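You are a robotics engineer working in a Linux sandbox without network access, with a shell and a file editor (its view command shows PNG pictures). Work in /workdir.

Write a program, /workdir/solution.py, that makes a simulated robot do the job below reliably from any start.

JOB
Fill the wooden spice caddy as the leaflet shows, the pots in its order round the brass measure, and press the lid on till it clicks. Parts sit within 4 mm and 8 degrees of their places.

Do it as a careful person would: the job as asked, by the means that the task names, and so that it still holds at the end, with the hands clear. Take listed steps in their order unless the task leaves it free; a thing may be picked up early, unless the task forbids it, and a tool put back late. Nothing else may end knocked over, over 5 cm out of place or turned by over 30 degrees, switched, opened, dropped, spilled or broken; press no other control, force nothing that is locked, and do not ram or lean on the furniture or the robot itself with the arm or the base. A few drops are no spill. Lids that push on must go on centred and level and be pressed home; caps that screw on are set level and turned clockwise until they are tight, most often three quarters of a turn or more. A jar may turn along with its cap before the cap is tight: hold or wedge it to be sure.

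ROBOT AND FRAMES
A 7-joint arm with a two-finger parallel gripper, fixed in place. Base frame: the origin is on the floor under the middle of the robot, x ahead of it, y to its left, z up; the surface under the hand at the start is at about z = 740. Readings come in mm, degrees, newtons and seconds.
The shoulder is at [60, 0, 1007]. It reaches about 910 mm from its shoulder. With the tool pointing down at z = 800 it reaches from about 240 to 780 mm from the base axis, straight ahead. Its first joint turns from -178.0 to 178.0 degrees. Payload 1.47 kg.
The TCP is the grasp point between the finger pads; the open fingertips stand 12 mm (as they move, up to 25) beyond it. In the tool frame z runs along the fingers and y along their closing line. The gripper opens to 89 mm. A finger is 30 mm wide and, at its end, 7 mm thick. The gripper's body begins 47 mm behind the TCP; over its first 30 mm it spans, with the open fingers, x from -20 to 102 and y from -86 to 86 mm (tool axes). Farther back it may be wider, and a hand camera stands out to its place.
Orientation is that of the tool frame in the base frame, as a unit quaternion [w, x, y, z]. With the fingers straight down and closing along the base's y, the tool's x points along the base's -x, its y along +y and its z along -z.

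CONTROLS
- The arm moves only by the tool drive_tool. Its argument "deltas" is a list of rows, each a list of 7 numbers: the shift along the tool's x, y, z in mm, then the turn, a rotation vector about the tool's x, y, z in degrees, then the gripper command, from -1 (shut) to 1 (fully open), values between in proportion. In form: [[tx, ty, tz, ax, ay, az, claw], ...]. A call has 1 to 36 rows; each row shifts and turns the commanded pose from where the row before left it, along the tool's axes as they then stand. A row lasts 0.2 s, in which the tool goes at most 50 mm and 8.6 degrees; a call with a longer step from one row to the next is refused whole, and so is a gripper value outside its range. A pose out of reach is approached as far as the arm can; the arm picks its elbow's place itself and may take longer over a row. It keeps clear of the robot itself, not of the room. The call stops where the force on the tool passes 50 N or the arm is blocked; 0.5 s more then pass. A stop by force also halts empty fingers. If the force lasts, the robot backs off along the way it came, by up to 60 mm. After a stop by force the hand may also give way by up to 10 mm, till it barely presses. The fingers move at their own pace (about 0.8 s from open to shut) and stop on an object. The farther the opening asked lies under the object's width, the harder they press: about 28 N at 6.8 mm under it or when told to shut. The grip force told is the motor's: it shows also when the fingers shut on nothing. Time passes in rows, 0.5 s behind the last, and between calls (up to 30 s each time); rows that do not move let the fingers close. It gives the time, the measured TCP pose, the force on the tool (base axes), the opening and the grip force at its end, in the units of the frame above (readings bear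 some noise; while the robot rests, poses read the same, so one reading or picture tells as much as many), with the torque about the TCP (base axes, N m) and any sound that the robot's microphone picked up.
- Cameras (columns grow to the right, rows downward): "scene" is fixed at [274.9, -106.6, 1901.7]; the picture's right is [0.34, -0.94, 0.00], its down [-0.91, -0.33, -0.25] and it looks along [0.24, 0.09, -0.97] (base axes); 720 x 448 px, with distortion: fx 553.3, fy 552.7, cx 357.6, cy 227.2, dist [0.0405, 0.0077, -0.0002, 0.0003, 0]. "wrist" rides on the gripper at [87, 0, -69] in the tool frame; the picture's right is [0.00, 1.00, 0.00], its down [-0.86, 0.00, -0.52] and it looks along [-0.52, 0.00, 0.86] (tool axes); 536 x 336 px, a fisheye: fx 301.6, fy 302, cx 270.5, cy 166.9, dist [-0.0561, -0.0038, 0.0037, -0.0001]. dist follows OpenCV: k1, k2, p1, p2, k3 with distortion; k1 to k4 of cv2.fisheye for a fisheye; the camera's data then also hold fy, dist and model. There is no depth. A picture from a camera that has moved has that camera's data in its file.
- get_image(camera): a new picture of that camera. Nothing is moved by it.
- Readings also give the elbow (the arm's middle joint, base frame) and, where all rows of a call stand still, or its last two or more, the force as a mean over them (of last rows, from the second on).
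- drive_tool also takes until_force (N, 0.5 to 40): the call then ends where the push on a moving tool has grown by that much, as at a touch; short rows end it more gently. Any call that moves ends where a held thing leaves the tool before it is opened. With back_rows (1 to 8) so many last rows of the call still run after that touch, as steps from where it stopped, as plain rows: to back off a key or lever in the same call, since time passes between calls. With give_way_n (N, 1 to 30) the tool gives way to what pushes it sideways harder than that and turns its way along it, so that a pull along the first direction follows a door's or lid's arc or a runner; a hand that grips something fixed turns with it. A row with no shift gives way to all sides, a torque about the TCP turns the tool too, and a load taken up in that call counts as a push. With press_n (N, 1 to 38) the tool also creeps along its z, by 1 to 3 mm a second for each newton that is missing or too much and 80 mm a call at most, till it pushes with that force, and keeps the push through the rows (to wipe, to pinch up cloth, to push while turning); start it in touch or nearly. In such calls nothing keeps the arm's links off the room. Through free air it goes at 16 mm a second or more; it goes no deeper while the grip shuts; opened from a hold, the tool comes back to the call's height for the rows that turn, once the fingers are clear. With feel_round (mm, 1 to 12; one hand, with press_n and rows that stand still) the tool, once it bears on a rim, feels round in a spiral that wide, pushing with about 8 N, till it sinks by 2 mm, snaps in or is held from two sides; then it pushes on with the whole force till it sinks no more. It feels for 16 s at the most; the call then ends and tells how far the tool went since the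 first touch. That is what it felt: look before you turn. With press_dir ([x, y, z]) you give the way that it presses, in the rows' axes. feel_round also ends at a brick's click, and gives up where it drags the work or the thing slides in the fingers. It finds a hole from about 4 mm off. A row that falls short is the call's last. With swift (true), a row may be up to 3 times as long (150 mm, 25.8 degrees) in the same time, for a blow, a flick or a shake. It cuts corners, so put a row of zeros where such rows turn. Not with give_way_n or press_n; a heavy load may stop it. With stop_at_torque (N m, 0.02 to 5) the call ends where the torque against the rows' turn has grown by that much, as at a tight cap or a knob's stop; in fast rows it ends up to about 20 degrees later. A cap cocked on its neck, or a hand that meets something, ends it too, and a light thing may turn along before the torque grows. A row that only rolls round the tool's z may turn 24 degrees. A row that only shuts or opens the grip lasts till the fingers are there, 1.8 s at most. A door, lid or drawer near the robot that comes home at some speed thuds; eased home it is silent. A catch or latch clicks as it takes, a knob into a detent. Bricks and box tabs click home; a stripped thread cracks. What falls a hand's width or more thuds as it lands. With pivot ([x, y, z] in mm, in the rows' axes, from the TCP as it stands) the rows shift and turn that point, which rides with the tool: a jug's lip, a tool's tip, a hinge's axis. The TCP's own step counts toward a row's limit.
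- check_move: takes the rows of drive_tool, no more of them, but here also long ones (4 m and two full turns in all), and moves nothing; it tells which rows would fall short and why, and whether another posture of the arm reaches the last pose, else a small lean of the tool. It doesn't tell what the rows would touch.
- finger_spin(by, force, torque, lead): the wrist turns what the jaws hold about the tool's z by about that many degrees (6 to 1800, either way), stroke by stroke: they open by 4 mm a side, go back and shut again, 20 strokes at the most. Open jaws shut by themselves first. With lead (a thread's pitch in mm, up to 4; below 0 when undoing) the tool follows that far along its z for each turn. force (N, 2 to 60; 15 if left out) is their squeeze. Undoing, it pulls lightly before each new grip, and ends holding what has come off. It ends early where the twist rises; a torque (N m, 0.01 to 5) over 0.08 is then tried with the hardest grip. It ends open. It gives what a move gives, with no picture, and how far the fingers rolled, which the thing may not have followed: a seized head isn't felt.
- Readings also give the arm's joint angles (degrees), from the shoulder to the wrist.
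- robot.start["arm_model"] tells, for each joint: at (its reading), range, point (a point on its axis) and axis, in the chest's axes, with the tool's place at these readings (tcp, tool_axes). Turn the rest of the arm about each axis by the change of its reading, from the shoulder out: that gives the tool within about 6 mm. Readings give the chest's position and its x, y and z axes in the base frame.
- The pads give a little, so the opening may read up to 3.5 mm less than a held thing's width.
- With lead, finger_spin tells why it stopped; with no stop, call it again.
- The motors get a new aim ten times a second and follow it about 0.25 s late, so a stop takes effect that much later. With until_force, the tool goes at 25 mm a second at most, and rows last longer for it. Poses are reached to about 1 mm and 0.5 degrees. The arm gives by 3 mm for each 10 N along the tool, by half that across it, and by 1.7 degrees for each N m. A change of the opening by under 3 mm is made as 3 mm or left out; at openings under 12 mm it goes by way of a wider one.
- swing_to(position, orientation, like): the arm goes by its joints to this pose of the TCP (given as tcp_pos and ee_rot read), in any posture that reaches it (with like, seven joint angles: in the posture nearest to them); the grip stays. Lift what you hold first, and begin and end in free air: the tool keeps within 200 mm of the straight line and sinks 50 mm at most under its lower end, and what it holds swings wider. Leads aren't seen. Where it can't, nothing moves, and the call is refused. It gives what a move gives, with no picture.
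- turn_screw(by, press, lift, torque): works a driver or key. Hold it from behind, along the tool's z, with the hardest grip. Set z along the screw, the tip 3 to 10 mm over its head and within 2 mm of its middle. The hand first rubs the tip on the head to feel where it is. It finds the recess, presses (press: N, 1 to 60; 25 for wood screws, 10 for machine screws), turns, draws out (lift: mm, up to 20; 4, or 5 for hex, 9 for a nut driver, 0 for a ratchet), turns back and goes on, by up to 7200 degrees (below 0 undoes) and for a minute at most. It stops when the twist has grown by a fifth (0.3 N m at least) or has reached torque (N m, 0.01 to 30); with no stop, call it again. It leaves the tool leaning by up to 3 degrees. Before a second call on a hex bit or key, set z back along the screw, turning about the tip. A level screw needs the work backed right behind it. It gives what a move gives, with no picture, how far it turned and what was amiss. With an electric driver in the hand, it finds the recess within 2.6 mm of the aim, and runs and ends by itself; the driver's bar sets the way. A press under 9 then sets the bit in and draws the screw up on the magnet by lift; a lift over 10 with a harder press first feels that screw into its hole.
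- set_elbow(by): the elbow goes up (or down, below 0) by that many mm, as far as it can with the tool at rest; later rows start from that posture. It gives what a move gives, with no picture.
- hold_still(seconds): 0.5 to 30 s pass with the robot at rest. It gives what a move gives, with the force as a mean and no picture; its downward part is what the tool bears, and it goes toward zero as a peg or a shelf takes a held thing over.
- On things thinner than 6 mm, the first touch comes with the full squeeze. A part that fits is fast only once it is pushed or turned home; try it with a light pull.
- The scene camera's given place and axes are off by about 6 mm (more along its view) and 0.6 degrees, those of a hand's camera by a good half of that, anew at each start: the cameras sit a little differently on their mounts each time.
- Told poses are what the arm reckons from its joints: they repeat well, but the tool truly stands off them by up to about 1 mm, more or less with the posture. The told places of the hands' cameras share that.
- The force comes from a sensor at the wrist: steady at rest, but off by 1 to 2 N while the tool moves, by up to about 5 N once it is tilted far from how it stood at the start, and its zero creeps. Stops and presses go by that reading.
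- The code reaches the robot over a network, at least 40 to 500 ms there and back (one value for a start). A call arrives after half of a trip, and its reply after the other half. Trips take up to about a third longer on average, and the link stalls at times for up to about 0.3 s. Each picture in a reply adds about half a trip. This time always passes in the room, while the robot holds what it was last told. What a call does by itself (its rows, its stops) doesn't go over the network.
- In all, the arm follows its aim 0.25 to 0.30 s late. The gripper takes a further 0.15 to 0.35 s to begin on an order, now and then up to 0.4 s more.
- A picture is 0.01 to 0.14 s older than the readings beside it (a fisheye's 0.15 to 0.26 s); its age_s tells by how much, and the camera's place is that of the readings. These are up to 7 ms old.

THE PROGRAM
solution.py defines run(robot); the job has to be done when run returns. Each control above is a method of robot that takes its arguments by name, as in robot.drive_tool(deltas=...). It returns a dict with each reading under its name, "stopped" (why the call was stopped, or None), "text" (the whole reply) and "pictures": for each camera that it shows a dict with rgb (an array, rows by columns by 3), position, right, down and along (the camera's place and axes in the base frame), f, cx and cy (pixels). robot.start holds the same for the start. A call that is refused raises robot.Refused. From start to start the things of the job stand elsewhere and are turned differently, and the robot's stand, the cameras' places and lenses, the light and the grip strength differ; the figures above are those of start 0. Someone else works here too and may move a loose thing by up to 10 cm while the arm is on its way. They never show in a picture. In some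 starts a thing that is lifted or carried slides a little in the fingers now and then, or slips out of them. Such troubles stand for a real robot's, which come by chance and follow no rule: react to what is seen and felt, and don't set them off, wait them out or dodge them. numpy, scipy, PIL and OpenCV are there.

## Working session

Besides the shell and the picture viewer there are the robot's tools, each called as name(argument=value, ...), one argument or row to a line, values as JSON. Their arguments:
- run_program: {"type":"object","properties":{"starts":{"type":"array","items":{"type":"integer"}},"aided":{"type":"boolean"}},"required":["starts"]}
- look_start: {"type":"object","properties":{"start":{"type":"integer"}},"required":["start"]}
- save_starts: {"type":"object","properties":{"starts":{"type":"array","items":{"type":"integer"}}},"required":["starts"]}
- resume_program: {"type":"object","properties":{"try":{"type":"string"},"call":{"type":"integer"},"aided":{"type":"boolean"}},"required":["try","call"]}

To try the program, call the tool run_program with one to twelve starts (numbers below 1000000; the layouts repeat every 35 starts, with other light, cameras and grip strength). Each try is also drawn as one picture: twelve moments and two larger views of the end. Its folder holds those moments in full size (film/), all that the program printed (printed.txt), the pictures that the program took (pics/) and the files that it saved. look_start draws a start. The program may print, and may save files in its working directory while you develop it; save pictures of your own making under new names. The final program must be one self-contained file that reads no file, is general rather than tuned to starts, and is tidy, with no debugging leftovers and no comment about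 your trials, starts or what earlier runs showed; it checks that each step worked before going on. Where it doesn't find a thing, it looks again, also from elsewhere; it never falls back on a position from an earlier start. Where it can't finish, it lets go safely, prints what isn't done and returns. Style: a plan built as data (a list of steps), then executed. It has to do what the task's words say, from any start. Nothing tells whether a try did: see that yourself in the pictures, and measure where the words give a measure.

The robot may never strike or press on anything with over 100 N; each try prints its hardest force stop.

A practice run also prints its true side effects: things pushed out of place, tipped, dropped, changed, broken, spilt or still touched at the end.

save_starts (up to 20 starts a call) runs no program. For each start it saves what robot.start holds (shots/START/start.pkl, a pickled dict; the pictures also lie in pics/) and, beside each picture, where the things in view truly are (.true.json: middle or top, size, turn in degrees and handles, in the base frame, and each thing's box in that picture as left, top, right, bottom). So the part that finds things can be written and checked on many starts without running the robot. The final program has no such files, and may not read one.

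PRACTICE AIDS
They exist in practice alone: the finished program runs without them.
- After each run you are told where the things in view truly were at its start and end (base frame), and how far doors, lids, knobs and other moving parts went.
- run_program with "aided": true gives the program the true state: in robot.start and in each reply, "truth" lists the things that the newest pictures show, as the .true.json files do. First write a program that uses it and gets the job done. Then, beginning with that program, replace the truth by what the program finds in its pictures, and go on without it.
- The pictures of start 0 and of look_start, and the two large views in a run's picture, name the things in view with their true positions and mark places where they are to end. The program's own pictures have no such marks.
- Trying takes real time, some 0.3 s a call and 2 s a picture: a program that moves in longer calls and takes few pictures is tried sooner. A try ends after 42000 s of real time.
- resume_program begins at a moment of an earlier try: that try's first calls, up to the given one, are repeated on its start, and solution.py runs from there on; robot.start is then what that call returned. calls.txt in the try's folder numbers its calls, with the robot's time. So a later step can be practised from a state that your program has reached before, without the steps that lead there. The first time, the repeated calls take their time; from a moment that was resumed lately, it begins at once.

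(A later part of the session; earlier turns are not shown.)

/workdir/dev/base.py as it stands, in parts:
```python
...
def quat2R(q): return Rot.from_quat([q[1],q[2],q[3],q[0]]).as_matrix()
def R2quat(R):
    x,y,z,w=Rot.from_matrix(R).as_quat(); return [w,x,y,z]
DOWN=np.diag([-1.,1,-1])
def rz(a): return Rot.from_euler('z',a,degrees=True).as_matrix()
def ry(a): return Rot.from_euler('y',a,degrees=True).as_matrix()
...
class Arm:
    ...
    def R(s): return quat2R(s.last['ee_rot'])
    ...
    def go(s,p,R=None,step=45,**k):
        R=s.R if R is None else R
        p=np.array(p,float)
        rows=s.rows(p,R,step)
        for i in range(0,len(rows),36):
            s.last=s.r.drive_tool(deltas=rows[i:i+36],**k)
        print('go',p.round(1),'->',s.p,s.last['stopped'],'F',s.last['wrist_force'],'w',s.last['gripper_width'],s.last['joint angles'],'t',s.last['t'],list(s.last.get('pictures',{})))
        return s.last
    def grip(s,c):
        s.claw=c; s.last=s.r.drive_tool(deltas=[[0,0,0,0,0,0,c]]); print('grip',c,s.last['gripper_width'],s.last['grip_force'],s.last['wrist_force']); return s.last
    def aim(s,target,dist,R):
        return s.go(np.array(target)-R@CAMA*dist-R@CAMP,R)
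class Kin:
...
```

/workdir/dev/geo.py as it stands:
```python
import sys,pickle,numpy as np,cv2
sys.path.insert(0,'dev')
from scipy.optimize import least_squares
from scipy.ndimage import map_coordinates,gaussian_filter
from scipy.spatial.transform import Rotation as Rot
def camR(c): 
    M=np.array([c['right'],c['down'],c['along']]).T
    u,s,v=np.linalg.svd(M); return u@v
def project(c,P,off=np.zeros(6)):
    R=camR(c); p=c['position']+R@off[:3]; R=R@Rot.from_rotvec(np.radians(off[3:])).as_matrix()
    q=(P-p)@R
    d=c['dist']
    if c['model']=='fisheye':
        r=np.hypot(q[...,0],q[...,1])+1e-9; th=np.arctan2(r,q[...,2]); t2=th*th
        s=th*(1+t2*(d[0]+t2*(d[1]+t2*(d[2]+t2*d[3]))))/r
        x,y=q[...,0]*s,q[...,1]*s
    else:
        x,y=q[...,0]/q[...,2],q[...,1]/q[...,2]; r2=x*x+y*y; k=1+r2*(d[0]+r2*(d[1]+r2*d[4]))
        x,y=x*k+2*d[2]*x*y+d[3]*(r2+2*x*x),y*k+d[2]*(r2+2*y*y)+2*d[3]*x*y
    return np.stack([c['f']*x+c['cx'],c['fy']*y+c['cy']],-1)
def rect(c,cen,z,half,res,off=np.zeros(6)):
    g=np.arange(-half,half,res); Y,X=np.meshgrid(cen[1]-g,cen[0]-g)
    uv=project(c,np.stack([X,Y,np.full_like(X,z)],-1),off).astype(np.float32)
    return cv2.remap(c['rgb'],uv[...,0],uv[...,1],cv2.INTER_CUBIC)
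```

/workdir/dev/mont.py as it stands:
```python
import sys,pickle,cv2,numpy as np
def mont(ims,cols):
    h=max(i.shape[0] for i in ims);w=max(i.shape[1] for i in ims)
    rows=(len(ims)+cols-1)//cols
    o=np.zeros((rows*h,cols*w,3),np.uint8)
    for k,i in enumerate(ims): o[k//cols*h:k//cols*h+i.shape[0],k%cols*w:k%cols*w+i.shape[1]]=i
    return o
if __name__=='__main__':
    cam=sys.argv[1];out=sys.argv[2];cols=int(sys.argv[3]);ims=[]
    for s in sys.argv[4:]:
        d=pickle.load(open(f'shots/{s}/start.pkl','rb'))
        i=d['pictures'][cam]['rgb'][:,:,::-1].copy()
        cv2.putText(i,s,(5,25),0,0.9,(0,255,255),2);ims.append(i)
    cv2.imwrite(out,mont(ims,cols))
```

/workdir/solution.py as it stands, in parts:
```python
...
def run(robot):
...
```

```bash
cd /workdir; cat runs/*_start30/printed.txt | cut -c1-260
```

```text
[  0.  -16.4   0.  128.4  -0.   68.1  90. ]
t: 2.7
tcp_pos: [450.0, 0.1, 999.3]
ee_rot: [0.001, 0.708, -0.706, 0.002]
wrist_force: [0.0, 0.4, -0.1]
moment: [-0.05, 0.01, 0.01]
gripper_width: 88.8
grip_force: 0.1
joint angles: [-1.0, -16.5, 1.0, 128.6, 0.1, 67.9, 89.9]
elbow: [26.9, 2.1, 1303.0]
chest position: [-0.1, -0.0, 1006.9]
chest axes: [[1.0, 0.0, 0.0], [0.0, 1.0, 0.0], [0.0, 0.0, 1.0]]
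go [ 624.  -116.4  927.6] -> [ 623.2 -115.9  928.2] None F [0.0, 0.1, 0.0] w 88.8 [-7.6, 22.2, -4.8, 94.4, 2.2, 63.8, 77.0] t 5.2 []
go [ 657.5 -102.5  927.6] -> [ 657.7 -103.5  926.2] None F [0.1, 0.0, 0.0] w 88.8 [-11.4, 28.5, 2.0, 85.1, -0.8, 66.4, 35.9] t 8.2 []
go [671.4 -69.  927.6] -> [671.  -69.4 928.2] None F [-0.3, -0.2, 0.1] w 88.8 [-13.6, 30.6, 9.6, 81.9, -5.4, 68.0, -3.9] t 10.3 []
go [657.5 -35.5 927.6] -> [657.5 -34.4 927.2] None F [0.0, -0.2, -0.1] w 88.8 [-17.1, 27.5, 17.4, 88.0, -8.7, 65.6, -42.9] t 12.5 []
go [624.  -21.6 927.6] -> [624.3 -21.6 927.9] None F [0.0, 0.1, 0.1] w 88.8 [-23.5, 21.6, 24.9, 97.5, -9.9, 63.0, -85.7] t 14.9 []
go [590.5 -35.5 927.6] -> [590.4 -35.5 928.2] None F [0.0, 0.0, -0.2] w 88.8 [-31.8, 15.5, 30.8, 106.4, -9.2, 60.2, -132.1] t 17.1 []
go [ 450.    0. 1000.] -> [ 449.8   -0.5 1000.6] None F [0.0, -0.5, 0.4] w 88.8 [-35.1, -19.4, 31.1, 128.0, 10.5, 69.2, -99.2] t 19.3 []
go [ 450.    0. 1000.] -> [450.6   0.  999. ] None F [0.1, 0.1, 0.1] w 88.8 [-50.6, -23.4, 44.0, 127.7, 17.1, 70.6, -14.9] t 22.4 []
would fall short: row 1 (row 1: the arm is stretched; short by 101.0 mm and 0.0 degrees; no clear posture reaches the last pose from here)
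{'stopped': None, 'text': 'every row is in reach', 'every row is in reach': '', 'truth': [{'name': 'round wooden spice caddy', 'centre': [624.0, -69.0, 757.0], 'size': [218.0, 218.0, 34.0], 'yaw': -167.0, 'tilt': 0, 'foot_top_z': [740.0, 774.0]}, {'name': 'yel
go [550. 300. 900.] -> [550.1 299.5 900.1] None F [0.0, 0.5, 0.9] w 88.8 [-95.3, -17.5, 128.7, 127.0, 34.7, 14.5, -21.4] t 25.4 []
go [800. 300. 900.] -> [799.  301.9 900.4] None F [0.2, 0.1, 1.0] w 88.8 [-139.4, -58.8, 143.5, 57.7, 45.5, 44.8, -26.6] t 27.3 []
go [850. 310. 880.] -> [836.1 306.4 884.8] None F [0.2, -0.7, 0.6] w 88.8 [-153.3, -77.7, 144.9, 20.9, 42.3, 56.0, -16.2] t 28.4 []
go [880. 320. 850.] -> [880.  320.3 851.3] None F [0.3, 0.2, 1.4] w 88.8 [-147.0, -80.7, 151.0, 36.8, 56.1, 13.4, -27.6] t 30.1 []
go [ 450.    0. 1000.] -> [ 451.4   -1.1 1000. ] None F [0.1, -0.1, -0.2] w 88.8 [-60.7, -28.5, 51.4, 127.4, 23.0, 72.4, -20.2] t 34.2 []
go [ 400. -400.  950.] -> [ 399.5 -401.2  950.3] None F [-0.1, -0.5, -0.3] w 88.8 [-91.0, -5.0, 41.7, 136.6, 8.8, 17.5, -6.1] t 37.1 []
go [ 600. -600.  900.] -> [ 600.9 -597.8  898.4] None F [0.0, -0.7, -0.3] w 88.8 [-52.7, 50.8, -0.6, 76.5, -55.5, -3.4, 53.9] t 39.4 []
go [ 450.    0. 1000.] -> [448.4  -1.1 996.8] None F [0.0, 0.1, -0.2] w 88.8 [-62.4, -30.6, 52.6, 128.3, 24.9, 72.5, -21.6] t 42.9 []
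go [330. 200. 900.] -> [328.8 200.1 900.1] None F [0.2, 0.0, 0.0] w 88.8 [-15.8, -32.6, 50.2, 148.0, 29.1, 58.1, 12.6] t 45.3 []
go [ 330. -200.  900.] -> [ 329.1 -199.1  897.9] None F [0.0, 0.0, -0.2] w 88.8 [-37.6, -21.1, 0.9, 149.9, 0.7, 51.2, -37.1] t 48.6 []
[ 454.1  360.2 1150.2]
go [ 450.    0. 1000.] -> [ 450.7    0.8 1000.8] None F [0.2, 0.0, 0.1] w 88.8 [-25.9, -18.0, 23.1, 128.1, 7.6, 68.6, -6.4] t 50.5 []
go [ 454.1  360.2 1150.2] -> [ 453.4  357.7 1149.9] None F [0.0, 0.1, -0.1] w 88.8 [1.8, 22.1, 57.1, 67.6, -18.7, 99.4, 116.9] t 53.8 []
grip 1 88.8 0.1 [0.1, 0.0, -0.2]
go [ 454.1  360.2 1150.2] -> [ 453.8  360.2 1149.2] None F [0.0, -0.1, -0.2] w 88.8 [2.4, 22.5, 56.9, 67.1, -19.0, 99.5, 117.2] t 57.0 []
grip 0 43.9 0.0 [0.1, 0.0, -0.1]
go [ 454.1  360.2 1150.2] -> [ 454.9  360.3 1149.7] None F [-0.1, 0.0, -0.1] w 43.9 [3.0, 23.0, 56.7, 66.4, -19.3, 99.9, 117.2] t 60.0 []
grip -1 0.0 22.7 [0.0, 0.0, -0.2]
go [ 454.1  360.2 1150.2] -> [ 453.4  360.5 1149.9] None F [0.0, 0.1, -0.1] w 0.0 [-3.9, 30.0, 73.5, 65.6, -29.5, 103.3, 33.0] t 65.9 []
grip 0 44.9 0.1 [-0.1, 0.1, -0.1]
```

```bash
cd /workdir; cat > dev/t3.py <<'E'
from geo import *
from mont import mont
from base import quat2R
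log=pickle.load(open('runs/005_start30/explore.pkl','rb'))
ims=[]
for l in log[6::2]:
    c=l['pictures']['scene']; p=np.array(l['state']['tcp_pos']); R=quat2R(l['state']['ee_rot'])
    ax=R[:,0] if abs(R[:,0]@c['along'])<abs(R[:,1]@c['along']) else R[:,1]
    g=np.arange(-130,130,.4); h=np.arange(-140,50,.4)
    P=p+g[None,:,None]*ax+h[:,None,None]*R[:,2]
    uv=project(c,P).astype(np.float32); i=cv2.remap(c['rgb'],uv[...,0],uv[...,1],cv2.INTER_CUBIC)
    i=(255*(i/255.)**.55).astype(np.uint8)
    for k in range(0,650,25): cv2.line(i,(k,347),(k,353),(0,255,255),1);cv2.line(i,(322,k),(328,k),(0,255,255),1)
    ims.append(i)
cv2.imwrite('viz/a.png',mont(ims,2)[:,:,::-1])
E
python3 dev/t3.py
```

```text
(no output)
```

View /workdir/viz/a.png

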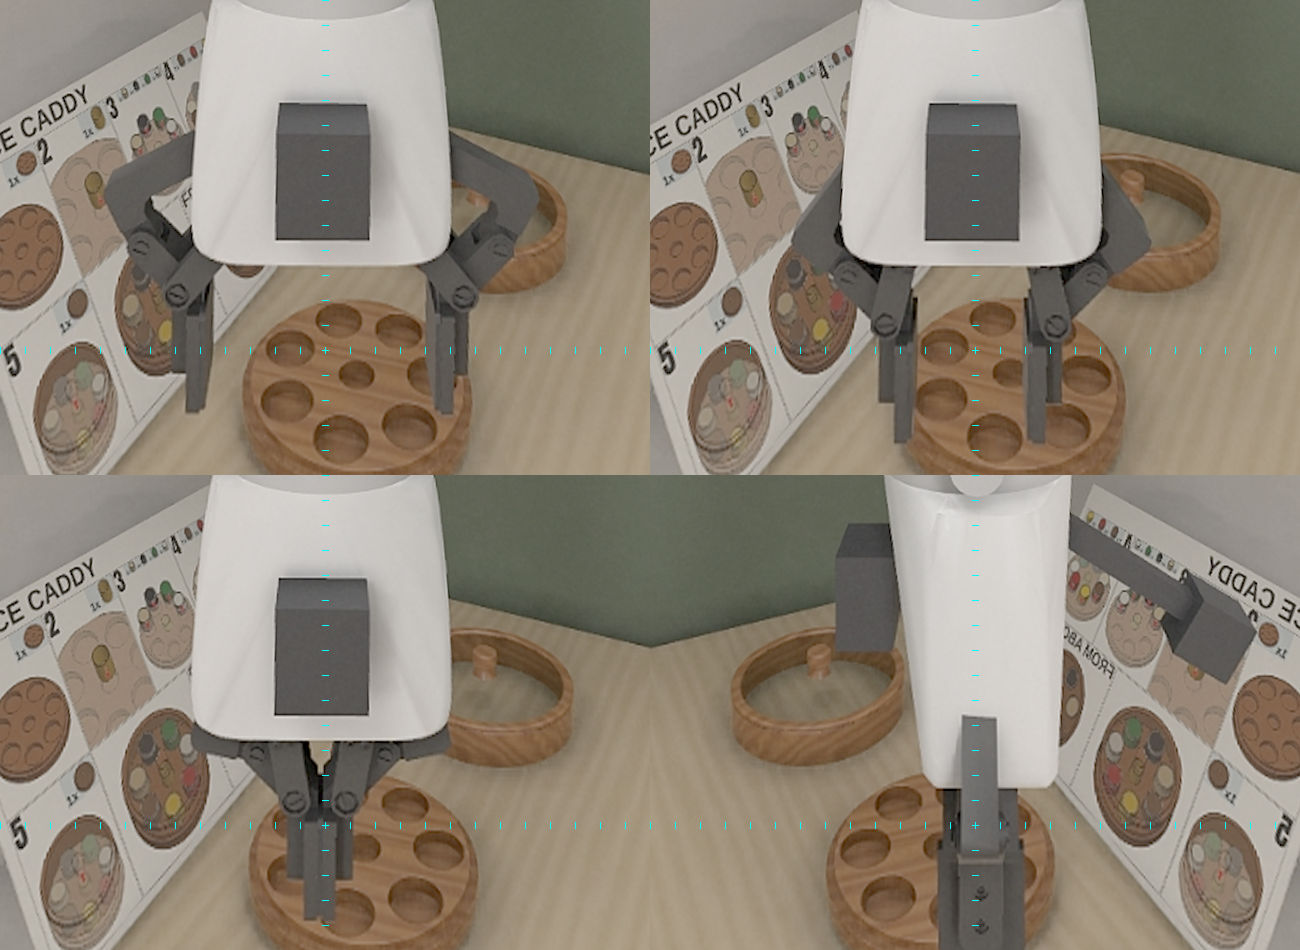

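```bash
cd /workdir
cat > dev/t4.py <<'E'
from geo import *
np.set_printoptions(suppress=True,precision=2,linewidth=200)
log=pickle.load(open('runs/005_start30/explore.pkl','rb'))
cs=[l['pictures']['wrist'] for l in log[:6]]
def circ(c,r,z,n=60):
    a=np.arange(n)*2*np.pi/n; u=np.stack([np.cos(a),np.sin(a),0*a],-1)
    return np.array([c[0],c[1],z])+r*u,u
def edges(c,P,u,off,w=4):
    s=np.arange(-w,w+.01,.2)
    uv=project(c,P[:,None]+u[:,None]*s[None,:,None],off)
    g=np.log(c['rgb'].astype(float).sum(2)+20)
    v=map_coordinates(g,[uv[...,1],uv[...,0]],order=3)
    d=gaussian_filter(v,(0,2),order=(0,1))
    k=d.argmax(1); ok=(k>0)&(k<len(s)-1)&(d.max(1)>0.004)
    return uv[np.arange(len(P)),k],ok
def model(x):
    cx,cy,yaw,R,r,r0=x[:6];z=x[12]
    L=[circ((cx+R*np.cos(yaw+i*2*np.pi/7),cy+R*np.sin(yaw+i*2*np.pi/7)),r,z) for i in range(7)]+[circ((cx,cy),r0,z)]
    return np.vstack([l[0] for l in L]),np.vstack([l[1] for l in L])
x=np.r_[624,-69,np.radians(-167-90),72,24,17,np.zeros(6),774]
for it in range(6):
    P,u=model(x); E=[edges(c,P,u,x[6:12],6 if it<2 else 2.5) for c in cs]
    def res(x,split=False):
        P,u=model(x); o=[]
        for c,(e,ok) in zip(cs,E):
            a=project(c,P,x[6:12]); t=project(c,P+np.cross([0,0,1],u)*.1,x[6:12])-a; n=np.stack([-t[:,1],t[:,0]],1); n/=np.linalg.norm(n,axis=1)[:,None]
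            o.append(((e-a)*n).sum(1)[ok])
        return np.r_[np.concatenate(o),x[6:9]/3,x[9:12]/.3,(x[12]-774)*50]
    r=least_squares(res,x,loss='soft_l1',f_scale=.3); x=r.x
    print(x,np.median(abs(r.fun)),len(r.fun))
# per view free pose
for c in cs:
    y=x.copy()
    for it in range(3):
        P,u=model(y); e,ok=edges(c,P,u,x[6:12],2.5)
        def res(v):
            y[[0,1,2,12]]=v; P,u=model(y)
            a=project(c,P,x[6:12]); t=project(c,P+np.cross([0,0,1],u)*.1,x[6:12])-a; n=np.stack([-t[:,1],t[:,0]],1); n/=np.linalg.norm(n,axis=1)[:,None]
            return ((e-a)*n).sum(1)[ok]
        r=least_squares(res,y[[0,1,2,12]].copy(),loss='soft_l1',f_scale=.3); res(r.x)
    print(r.x*[1,1,57.3,1],np.median(abs(r.fun)),c['age_s'])
from mont import mont
ims=[]
for c in cs:
    i=c['rgb'].copy(); i=cv2.resize(i,None,fx=1.2,fy=1.2); ims.append(i)
cv2.imwrite('viz/a.png',mont(ims,3)[:,:,::-1])
E
python3 dev/t4.py
```

```text
[624.72 -69.41  -4.85  68.49  21.11  14.72  44.18  10.19  20.39  -0.08 -11.05  17.96 774.  ] 0.30462877678563216 2885
[624.75 -69.68  -4.49  72.14  22.53  15.92  -0.97   2.71   2.83  -0.09  -0.27  -0.01 774.  ] 0.315449117587423 2887
[624.78 -69.69  -4.52  70.51  23.41  16.64   3.52   2.84   9.18  -0.13  -1.35   1.7  774.  ] 0.2239139417269351 2871
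[624.8  -69.73  -4.57  69.1   23.11  16.33   8.81   3.18  14.49  -0.12  -2.66   3.9  774.  ] 0.30600360305347896 2886
[624.83 -69.71  -4.53  68.8   23.02  16.27   4.8    2.93  15.47  -0.13  -1.7    2.27 774.  ] 0.3188165300455091 2886
[624.82 -69.73  -4.54  69.2   23.17  16.37   6.12   3.07  14.02  -0.11  -2.01   2.84 774.  ] 0.32770699696853267 2887
[ 624.96  -69.53 -260.28  774.14] 0.12977324213256677 0.219
[ 624.62  -69.63 -260.39  773.92] 0.13146745743525662 0.249
[ 625.29  -69.79 -260.44  774.25] 0.21321882296786018 0.224
[ 624.68  -70.39 -260.53  773.95] 0.14755711425006685 0.218
[ 624.95  -69.14 -260.41  774.32] 0.13514785077407118 0.243
[ 624.53  -69.95 -260.46  773.85] 0.13016230705464632 0.228
```

View /workdir/viz/a.png

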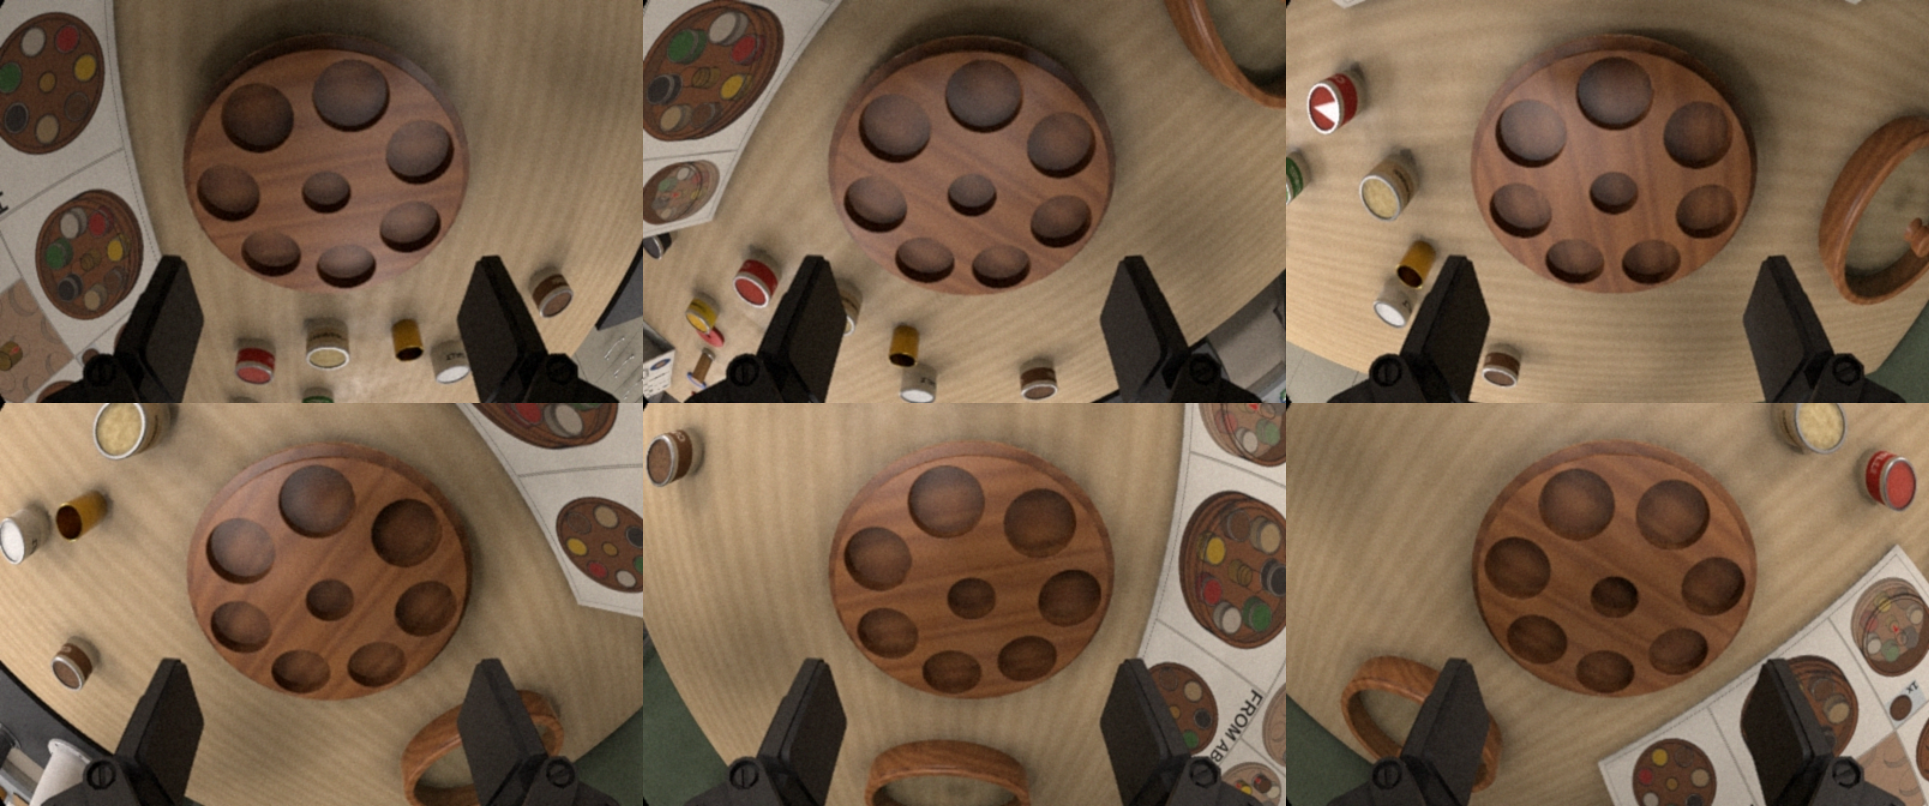

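```bash
cd /workdir; cat dev/base.py > solution.py; cat >> solution.py <<'E'
np.set_printoptions(suppress=True,precision=1,linewidth=200)
def run(robot):
    a=Arm(robot); K=Kin(robot.start)
    log=[]
    def shot(c='wrist',tag=''):
        r=robot.get_image(camera=c); r['state']=a.last; r['tag']=tag; log.append(r); return r
    def raw(rows,**k):
        a.last=robot.drive_tool(deltas=rows,**k); l=a.last
        print(' raw',k,a.p,l['wrist_force'],l['moment'],l['gripper_width'],l['grip_force'],l['stopped'],l['t'],{k:v for k,v in l.items() if k not in('stopped','text','t','tcp_pos','ee_rot','wrist_force','moment','gripper_width','grip_force','joint angles','elbow','chest position','chest axes','truth','pictures') and 'joints' not in k})
    T={t['name'].split()[-1 if 'pot' not in t['name'] else 0]:np.array(t['centre']) for t in robot.start['truth']}
    c=T['caddy']+[0,0,17]
    p=np.array([450,0,1000.]);R=rz(180)@DOWN
    a.last=robot.swing_to(position=list(p),orientation=R2quat(R),like=[0,0,0,90,0,90,0])
    for y,t,d in((180,0,380),(180,-20,250),(180,0,165),(90,0,165),(90,25,300),(270,20,200),(270,0,350)):
        a.aim(c,d,rz(y)@ry(t)@DOWN); raw([[0,0,0,0,0,0,1]]); shot(tag='cal')
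    a.go([550,100,900],R)
    for k in range(2): raw([[0,0,0,0,0,0,1]])
    for k in range(3): raw([[0.3,0,0,0,0,0,1]])
    raw([[40,0,0,0,0,0,1]]*3+[[0,0,0,0,0,0,1]]); raw([[0,0,0,0,0,0,1]])
    for name,dest,w in(('measure',c,32),('beige',c+72*np.array([np.cos(np.radians(99.6)),np.sin(np.radians(99.6)),0]),46)):
        t=T[name]; R=rz(180 if name=='measure' else 190)@DOWN
        a.claw=(w+16)/44.5-1
        a.go([t[0],t[1],850],R); a.go([t[0],t[1],850],R); shot(tag='above')
        a.go([t[0],t[1],788],R); a.go([t[0],t[1],788],R); shot(tag='pre')
        a.grip(-1); shot(tag='held')
        a.go([t[0],t[1],850],R); print(robot.hold_still(seconds=1)['wrist_force']); shot(tag='lifted')
        a.go([dest[0]+.7,dest[1]-.6,850],R); a.go([dest[0]+.7,dest[1]-.6,830],R); a.go([dest[0]+.7,dest[1]-.6,830],R); shot(tag='hover')
        raw([[0,0,3,0,0,0,-1]]*14,until_force=5); shot(tag='in')
        for d in([1,0,0],[-1,0,0]):
            raw([[0,0,-1.5,0,0,0,-1]] if d[0]==1 else [[0,0,0,0,0,0,-1]])
            raw([[.5*d[0],0,0,0,0,0,-1]]*12,until_force=1.5)
        a.go([dest[0]+.7,dest[1]-.6,a.p[2]],R)
        a.grip((w+8)/44.5-1); a.go(a.p+[0,0,60],R); a.grip(1); shot(tag='after')
    t=T['lid']; R=rz(150)@DOWN
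    a.go([560,-200,900],R); a.go([t[0],t[1],880],R); shot(tag='above'); a.claw=0.1
    a.go([t[0],t[1],819],R);a.go([t[0],t[1],819],R); shot(tag='pre'); a.grip(-1); shot(tag='held')
    a.go([t[0],t[1],900],R); print(robot.hold_still(seconds=1)['wrist_force']); shot(tag='lifted'); shot('scene')
    a.go([c[0]+.7,c[1]-.6,900],R); a.go([c[0]+.7,c[1]-.6,865],R); a.go([c[0]+.7,c[1]-.6,865],R); shot(tag='hover'); shot('scene')
    raw([[0,0,3,0,0,0,-1]]*14,until_force=4); shot('scene')
    for f in(8,15,25,35): raw([[0,0,0,0,0,0,-1]]*8,press_n=f); print([t for t in a.last['truth'] if 'lid' in t['name']])
    shot('scene')
    a.grip(.2); a.go(a.p+[0,0,100],R); a.grip(1); shot(tag='end'); shot('scene')
    pickle.dump(log,open('explore.pkl','wb'))
E
```

```text
(no output)
```

run_program(
  starts=[30],
  aided=true,
)

```text
start 30: the program ran to its end; ended at 135 s after 111 calls; force stops 0; side effects: none; picture: runs/006_start30/film.png
truly, at the start (base frame, mm): round wooden spice caddy middle [624.0, -69.0, 757.0], turned -167.0 degrees; yellow turmeric pot middle [751.0, 334.0, 761.0], turned -46.0 degrees; red chilli pot middle [707.0, 169.0, 761.0], turned -4.0 degrees; white salt pot middle [467.0, 183.0, 761.0], turned -92.0 degrees; green fennel pot middle [635.0, 288.0, 761.0], turned 82.0 degrees; black mustard pot middle [852.0, 244.0, 761.0], turned -46.0 degrees; beige coriander pot middle [622.0, 126.0, 761.0], turned -88.0 degrees; brown cumin pot middle [367.0, 67.0, 761.0], turned -110.0 degrees; brass measure middle [534.0, 126.0, 760.0], turned -157.0 degrees; wooden window lid middle [594.0, -380.0, 777.0], turned 159.0 degrees
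truly, at the end (base frame, mm): round wooden spice caddy middle [624.0, -69.0, 757.0], turned -167.0 degrees; yellow turmeric pot middle [751.0, 334.0, 761.0], turned -46.0 degrees; red chilli pot middle [707.0, 169.0, 761.0], turned -4.0 degrees; white salt pot middle [467.0, 183.0, 761.0], turned -92.0 degrees; green fennel pot middle [635.0, 288.0, 761.0], turned 82.0 degrees; black mustard pot middle [852.0, 244.0, 761.0], turned -46.0 degrees; beige coriander pot middle [605.0, 1.0, 789.0], turned -85.0 degrees; brown cumin pot middle [367.0, 67.0, 761.0], turned -110.0 degrees; brass measure middle [624.0, -68.0, 780.0], turned -155.0 degrees; wooden window lid middle [629.0, -71.0, 810.0], turned 156.0 degrees; spice caddy leaflet middle [884.0, -50.0, 873.0], turned -90.0 degrees
.9, 59.9, -12.3] t 104.6 []
go [ 594. -380.  819.] -> [ 594.3 -379.9  818.2] None F [0.3, 0.0, 0.0] w 48.5 [-24.6, 46.6, -15.7, 75.2, 12.9, 59.8, -12.1] t 105.5 []
grip -1 29.7 27.4 [-1.7, -0.3, 2.1]
go [ 594. -380.  900.] -> [ 593.4 -379.5  898.8] None F [0.6, 0.2, -2.8] w 29.7 [-25.0, 41.8, -16.3, 69.7, 11.6, 70.0, -11.4] t 108.8 []
[0.1, 0.0, -2.7]
go [624.7 -69.6 900. ] -> [626.2 -70.4 900.7] None F [0.2, -0.7, -2.7] w 29.7 [2.7, 22.9, -11.4, 98.4, 5.1, 59.1, 19.5] t 113.2 []
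go [624.7 -69.6 865. ] -> [625.6 -69.2 866.3] None F [-0.1, 0.0, -2.8] w 29.7 [2.5, 25.3, -11.0, 100.9, 5.8, 54.3, 19.1] t 114.9 []
go [624.7 -69.6 865. ] -> [625.  -69.6 864.2] None F [0.1, 0.0, -2.7] w 29.7 [2.6, 25.3, -11.0, 101.2, 5.9, 54.0, 19.5] t 116.6 []
 raw {'until_force': 4} [625.6 -71.2 852.5] [2.2, -1.6, -2.2] [0.04, -0.06, -0.01] 29.7 27.7 stopped in row 6: the force on the tool changed by as much as was asked; the commanded pose now lies on the row's line, as far along as the tool got 119.1 {'stopped in row 6': "the force on the tool changed by as much as was asked; the commanded pose now lies on the row's line, as far along as the tool got"}
 raw {'press_n': 8} [625.8 -71.1 852.3] [-0.3, -1.6, 6.3] [0.08, 0.0, -0.13] 29.7 28.2 None 121.7 {'mean force': [0.12, -1.81, 4.82]}
[{'name': 'wooden window lid', 'centre': [625.0, -69.0, 810.0], 'size': [217.0, 217.0, 74.0], 'yaw': 159.0, 'tilt': 4, 'foot_top_z': [764.0, 857.0]}]
 raw {'press_n': 15} [626.4 -71.2 852.1] [-3.8, -1.1, 12.6] [0.07, 0.03, -0.15] 29.7 27.7 None 124.0 {'mean force': [-3.34, -1.16, 11.73]}
[{'name': 'wooden window lid', 'centre': [626.0, -69.0, 810.0], 'size': [217.0, 217.0, 74.0], 'yaw': 159.0, 'tilt': 4, 'foot_top_z': [763.0, 857.0]}]
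 raw {'press_n': 25} [627.3 -71.9 851.6] [-6.1, -1.1, 22.2] [-0.07, 0.14, -0.07] 29.7 28.1 None 126.3 {'mean force': [-5.97, -1.04, 20.73]}
[{'name': 'wooden window lid', 'centre': [627.0, -70.0, 810.0], 'size': [217.0, 217.0, 74.0], 'yaw': 158.0, 'tilt': 4, 'foot_top_z': [763.0, 856.0]}]
 raw {'press_n': 35} [630.3 -73.8 843.9] [-7.2, -2.3, 33.1] [0.22, 0.21, -0.16] 29.7 28.2 None 128.6 {'mean force': [-6.15, -2.39, 27.95]}
[{'name': 'wooden window lid', 'centre': [629.0, -71.0, 810.0], 'size': [217.0, 217.0, 74.0], 'yaw': 157.0, 'tilt': 4, 'foot_top_z': [764.0, 856.0]}]
grip 0.2 53.5 0.0 [0.1, 0.0, 0.0]
go [630.3 -73.8 944. ] -> [625.4 -69.4 919. ] None F [0.0, 0.9, -0.7] w 53.5 [2.7, 22.4, -11.3, 95.8, 4.3, 63.2, 19.7] t 132.6 []
grip 1 88.4 0.0 [0.1, 0.1, -0.4]
```

```bash
cd /workdir; cat runs/006_start30/printed.txt | sed 's/ w .*//' | cut -c1-230 | tail -n +13
```

```text
go [ 624.    24.9 1004.6] -> [ 624.    24.2 1004.4] None F [0.1, 0.0, 0.0]
 raw {} [ 623.6   25.6 1004.3] [0.1, 0.0, 0.0] [-0.01, 0.03, 0.0] 88.8 0.1 None 30.4 {'mean force': [0.03, -0.03, 0.04]}
go [550. 100. 900.] -> [549.9  99.9 900.7] None F [0.0, 0.1, -0.2]
 raw {} [549.8  99.5 900.2] [0.0, 0.0, 0.2] [-0.01, 0.01, -0.01] 88.8 0.0 None 34.7 {'mean force': [0.1, -0.05, 0.13]}
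 raw {} [549.9  99.6 900.3] [0.1, -0.1, 0.1] [0.01, 0.02, 0.0] 88.8 0.1 None 35.6 {'mean force': [0.08, -0.06, 0.12]}
 raw {} [550.9  99.8 900.1] [0.1, 0.1, 0.0] [-0.02, 0.02, 0.0] 88.8 0.1 None 36.5 {}
 raw {} [550.8  99.8 900.1] [0.1, 0.1, -0.1] [-0.02, 0.03, 0.0] 88.8 0.0 None 37.4 {}
 raw {} [550.8  99.8 900.1] [0.2, 0.0, -0.1] [-0.01, 0.04, 0.0] 88.8 0.0 None 38.3 {}
 raw {} [671.5  99.3 900.6] [-0.2, 0.3, -0.1] [-0.07, -0.02, -0.01] 88.8 0.0 None 39.9 {}
 raw {} [671.1  99.7 900.8] [-0.3, 0.1, 0.0] [-0.03, -0.03, -0.01] 88.8 0.1 None 40.8 {'mean force': [-0.18, 0.14, 0.02]}
go [534. 126. 850.] -> [534.3 125.5 849.1] None F [0.1, 0.0, 0.0]
go [534. 126. 850.] -> [534.2 126.7 850.2] None F [0.2, 0.0, -0.1]
go [534. 126. 788.] -> [533.6 125.4 787.5] None F [0.1, 0.1, -0.2]
go [534. 126. 788.] -> [534.8 125.8 788.5] None F [0.0, 0.1, -0.1]
grip -1 31.7 27.8 [0.0, 0.1, 0.0]
go [534. 126. 850.] -> [533.7 125.7 850. ] None F [0.0, 0.1, -0.5]
[0.2, 0.0, -0.6]
go [624.7 -69.6 850. ] -> [624.8 -69.2 849.3] None F [0.0, 0.2, -0.6]
go [624.7 -69.6 830. ] -> [624.1 -70.  830.5] None F [-0.3, 0.2, -0.5]
go [624.7 -69.6 830. ] -> [624.8 -69.5 829.6] None F [0.1, 0.2, -0.6]
 raw {'until_force': 5} [625.2 -69.8 808.5] [-0.3, 0.0, 0.6] [-0.01, 0.04, 0.01] 31.7 27.4 stopped in row 10: the force on the tool changed by as much as was asked; the commanded pose now lies on the row's line, as far along as th
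 raw {} [624.8 -70.  809.9] [-0.1, -0.1, -0.1] [0.01, 0.01, 0.01] 31.7 28.0 None 59.6 {}
 raw {'until_force': 1.5} [625.5 -69.7 809.2] [-0.3, -0.1, -0.6] [-0.01, 0.03, 0.0] 31.7 28.1 stopped in row 5: the force on the tool changed by as much as was asked; the commanded pose now lies on the row's line, as far along as 
 raw {} [625.5 -69.6 810.2] [-0.2, -0.1, -0.5] [0.0, 0.02, 0.01] 31.7 28.4 None 62.2 {'mean force': [-0.18, -0.02, -0.56]}
 raw {'until_force': 1.5} [622.6 -70.  809.8] [0.4, -0.2, -0.4] [-0.01, 0.01, 0.0] 31.7 28.1 stopped in row 8: the force on the tool changed by as much as was asked; the commanded pose now lies on the row's line, as far along as t
go [624.7 -69.6 809.8] -> [624.7 -69.2 809.5] None F [0.1, 0.0, -0.5]
grip -0.101123595505618 39.6 0.0 [0.0, 0.0, -0.1]
go [624.7 -69.3 869.7] -> [624.3 -69.4 869.1] None F [0.0, 0.2, -0.7]
grip 1 88.4 0.0 [0.1, 0.1, -0.1]
go [622. 126. 850.] -> [621.6 125.1 849.5] None F [-0.1, -0.4, -0.1]
go [622. 126. 850.] -> [621.9 126.4 849.9] None F [-0.1, -0.1, -0.1]
go [622. 126. 788.] -> [622.4 126.1 787.5] None F [0.0, 0.1, -0.4]
go [622. 126. 788.] -> [621.6 126.3 788.9] None F [-0.1, 0.0, -0.1]
grip -1 45.5 27.9 [-0.3, 0.1, -0.1]
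go [622. 126. 850.] -> [621.8 126.7 849.7] None F [0.1, 0.1, -0.6]
[-0.1, 0.1, -0.8]
go [612.7   1.4 850. ] -> [613.3   1.7 850.2] None F [-0.3, 0.6, -0.6]
go [612.7   1.4 830. ] -> [612.    1.1 830. ] None F [-0.2, 0.6, -0.5]
go [612.7   1.4 830. ] -> [613.1   1.  829.9] None F [0.0, -0.1, -0.8]
 raw {'until_force': 5} [613.7   0.6 822.5] [-0.3, 0.3, 0.3] [0.01, 0.02, 0.01] 45.5 27.5 stopped in row 5: the force on the tool changed by as much as was asked; the commanded pose now lies on the row's line, as far along as the 
 raw {} [612.9   1.5 823.7] [0.0, 0.1, -0.5] [-0.02, 0.0, -0.01] 45.5 27.2 None 87.5 {}
 raw {'until_force': 1.5} [618.8   1.8 824. ] [-0.2, 0.0, -0.8] [-0.01, -0.01, -0.01] 45.5 27.8 None 90.6 {}
 raw {} [618.8   1.9 824.1] [-0.1, 0.1, -0.7] [-0.02, 0.0, -0.01] 45.5 27.4 None 91.5 {'mean force': [-0.09, 0.06, -0.8]}
 raw {'until_force': 1.5} [613.1   1.2 823.8] [0.1, 0.2, -0.8] [-0.04, 0.02, 0.0] 45.5 28.0 None 94.6 {}
go [612.7   1.4 823.8] -> [613.2   1.2 823.7] None F [0.0, -0.1, -0.8]
grip 0.2134831460674158 54.5 0.0 [0.1, -0.1, -0.2]
go [613.3   1.2 883.8] -> [613.3   1.1 883.1] None F [0.0, 0.1, -0.8]
grip 1 88.4 0.1 [0.1, -0.1, -0.2]
go [ 560. -200.  900.] -> [ 559.8 -199.3  900.2] None F [0.2, 0.1, -0.2]
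go [ 594. -380.  880.] -> [ 594.5 -380.3  881.4] None F [-0.1, 0.2, -0.1]
go [ 594. -380.  819.] -> [ 593.  -380.5  819.5] None F [-0.1, -0.4, 0.5]
go [ 594. -380.  819.] -> [ 594.3 -379.9  818.2] None F [0.3, 0.0, 0.0]
grip -1 29.7 27.4 [-1.7, -0.3, 2.1]
go [ 594. -380.  900.] -> [ 593.4 -379.5  898.8] None F [0.6, 0.2, -2.8]
[0.1, 0.0, -2.7]
go [624.7 -69.6 900. ] -> [626.2 -70.4 900.7] None F [0.2, -0.7, -2.7]
go [624.7 -69.6 865. ] -> [625.6 -69.2 866.3] None F [-0.1, 0.0, -2.8]
go [624.7 -69.6 865. ] -> [625.  -69.6 864.2] None F [0.1, 0.0, -2.7]
 raw {'until_force': 4} [625.6 -71.2 852.5] [2.2, -1.6, -2.2] [0.04, -0.06, -0.01] 29.7 27.7 stopped in row 6: the force on the tool changed by as much as was asked; the commanded pose now lies on the row's line, as far along as t
 raw {'press_n': 8} [625.8 -71.1 852.3] [-0.3, -1.6, 6.3] [0.08, 0.0, -0.13] 29.7 28.2 None 121.7 {'mean force': [0.12, -1.81, 4.82]}
[{'name': 'wooden window lid', 'centre': [625.0, -69.0, 810.0], 'size': [217.0, 217.0, 74.0], 'yaw': 159.0, 'tilt': 4, 'foot_top_z': [764.0, 857.0]}]
 raw {'press_n': 15} [626.4 -71.2 852.1] [-3.8, -1.1, 12.6] [0.07, 0.03, -0.15] 29.7 27.7 None 124.0 {'mean force': [-3.34, -1.16, 11.73]}
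[{'name': 'wooden window lid', 'centre': [626.0, -69.0, 810.0], 'size': [217.0, 217.0, 74.0], 'yaw': 159.0, 'tilt': 4, 'foot_top_z': [763.0, 857.0]}]
 raw {'press_n': 25} [627.3 -71.9 851.6] [-6.1, -1.1, 22.2] [-0.07, 0.14, -0.07] 29.7 28.1 None 126.3 {'mean force': [-5.97, -1.04, 20.73]}
[{'name': 'wooden window lid', 'centre': [627.0, -70.0, 810.0], 'size': [217.0, 217.0, 74.0], 'yaw': 158.0, 'tilt': 4, 'foot_top_z': [763.0, 856.0]}]
 raw {'press_n': 35} [630.3 -73.8 843.9] [-7.2, -2.3, 33.1] [0.22, 0.21, -0.16] 29.7 28.2 None 128.6 {'mean force': [-6.15, -2.39, 27.95]}
[{'name': 'wooden window lid', 'centre': [629.0, -71.0, 810.0], 'size': [217.0, 217.0, 74.0], 'yaw': 157.0, 'tilt': 4, 'foot_top_z': [764.0, 856.0]}]
grip 0.2 53.5 0.0 [0.1, 0.0, 0.0]
go [630.3 -73.8 944. ] -> [625.4 -69.4 919. ] None F [0.0, 0.9, -0.7]
grip 1 88.4 0.0 [0.1, 0.1, -0.4]
```

```bash
cd /workdir
cat > dev/t5.py <<'E'
from geo import *
np.set_printoptions(suppress=True,precision=2,linewidth=200)
log=pickle.load(open('runs/006_start30/explore.pkl','rb'))
cs=[l['pictures']['wrist'] for l in log if l['tag']=='cal']
def circ(c,r,z,n=60):
    a=np.arange(n)*2*np.pi/n; u=np.stack([np.cos(a),np.sin(a),0*a],-1)
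    return np.array([c[0],c[1],z])+r*u,u
def edges(c,P,u,off,w=4):
    s=np.arange(-w,w+.01,.2)
    uv=project(c,P[:,None]+u[:,None]*s[None,:,None],off)
    g=np.log(c['rgb'].astype(float).sum(2)+20)
    v=map_coordinates(g,[uv[...,1],uv[...,0]],order=3)
    d=gaussian_filter(v,(0,2),order=(0,1))
    k=d.argmax(1); ok=(k>0)&(k<len(s)-1)&(d.max(1)>0.004)&(v.min(1)>4)
    return uv[np.arange(len(P)),k],ok
def model(x):
    cx,cy,yaw,R,r,r0=x[:6];z=x[12]
    L=[circ((cx+R*np.cos(yaw+i*2*np.pi/7),cy+R*np.sin(yaw+i*2*np.pi/7)),r,z) for i in range(7)]+[circ((cx,cy),r0,z)]
    return np.vstack([l[0] for l in L]),np.vstack([l[1] for l in L])
n=len(cs)
x=np.r_[624,-69,np.radians(-167-90),72,24,17,np.zeros(6),774,np.zeros(6*n)]
def off(x,i): return x[6:12]+x[13+6*i:19+6*i]
for it in range(6):
    P,u=model(x); E=[edges(c,P,u,off(x,i),6 if it<2 else 2) for i,c in enumerate(cs)]
    def res(x):
        P,u=model(x); o=[]
        for i,(c,(e,ok)) in enumerate(zip(cs,E)):
            a=project(c,P,off(x,i)); t=project(c,P+np.cross([0,0,1],u)*.1,off(x,i))-a; nn=np.stack([-t[:,1],t[:,0]],1); nn/=np.linalg.norm(nn,axis=1)[:,None]
            o.append(((e-a)*nn).sum(1)[ok])
        o=np.concatenate(o); o=np.sign(o)*np.sqrt(np.log1p((o/.3)**2))*.5
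        return np.r_[o,x[6:9]/3,x[9:12]/.3,(x[12]-774)/1,(x[13:].reshape(-1,6)/[.4,.4,.4,.08,.08,.08]).ravel()]
    r=least_squares(res,x,max_nfev=15,x_scale='jac'); x=r.x
    print(x[:13],np.degrees(x[2]).round(2),np.median(abs(r.fun)),len(r.fun))
print(x[13:].reshape(-1,6))
np.save('dev/off30.npy',x[6:12])
from mont import mont
ims=[]
for l in log:
    if l['tag'] in('pre','held','hover','end','after') and 'wrist' in l['pictures']: ims.append(l['pictures']['wrist']['rgb'])
cv2.imwrite('viz/a.png',mont(ims,3)[:,:,::-1])
E
python3 dev/t5.py
```

```text
[624.88 -69.77  -4.49  71.57  23.8   16.78  -1.74   3.27   4.57   0.02  -0.17   0.1  774.24] -257.1 0.41557752017216093 3075
[624.99 -69.86  -4.49  71.68  24.06  17.08  -1.41   2.79   5.02  -0.08  -0.25  -0.02 773.7 ] -256.98 0.35590287470241067 2867
[624.96 -69.83  -4.48  71.65  24.07  17.1   -1.41   2.71   5.05  -0.1   -0.26  -0.03 773.74] -256.97 0.3516016640896326 3063
[624.97 -69.83  -4.48  71.66  24.07  17.09  -1.45   2.75   4.99  -0.09  -0.25  -0.03 773.75] -256.97 0.3703761854583427 3063
[624.97 -69.83  -4.49  71.67  24.07  17.09  -1.44   2.74   5.01  -0.09  -0.25  -0.03 773.74] -256.97 0.37111428717325773 3064
[624.97 -69.83  -4.48  71.66  24.07  17.09  -1.44   2.74   4.99  -0.09  -0.25  -0.03 773.76] -256.97 0.37508070330516635 3064
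[[ 0.04  0.12  0.11 -0.02  0.02 -0.03]
 [-0.04  0.22  0.03 -0.04 -0.02 -0.02]
 [-0.15 -0.16 -0.06 -0.04 -0.01  0.01]
 [-0.15  0.03  0.16  0.04  0.02  0.02]
 [ 0.13 -0.22 -0.18  0.05  0.04  0.04]
 [ 0.16  0.04  0.14  0.01 -0.04 -0.02]
 [ 0.    0.02 -0.11 -0.01 -0.02 -0.  ]]
```

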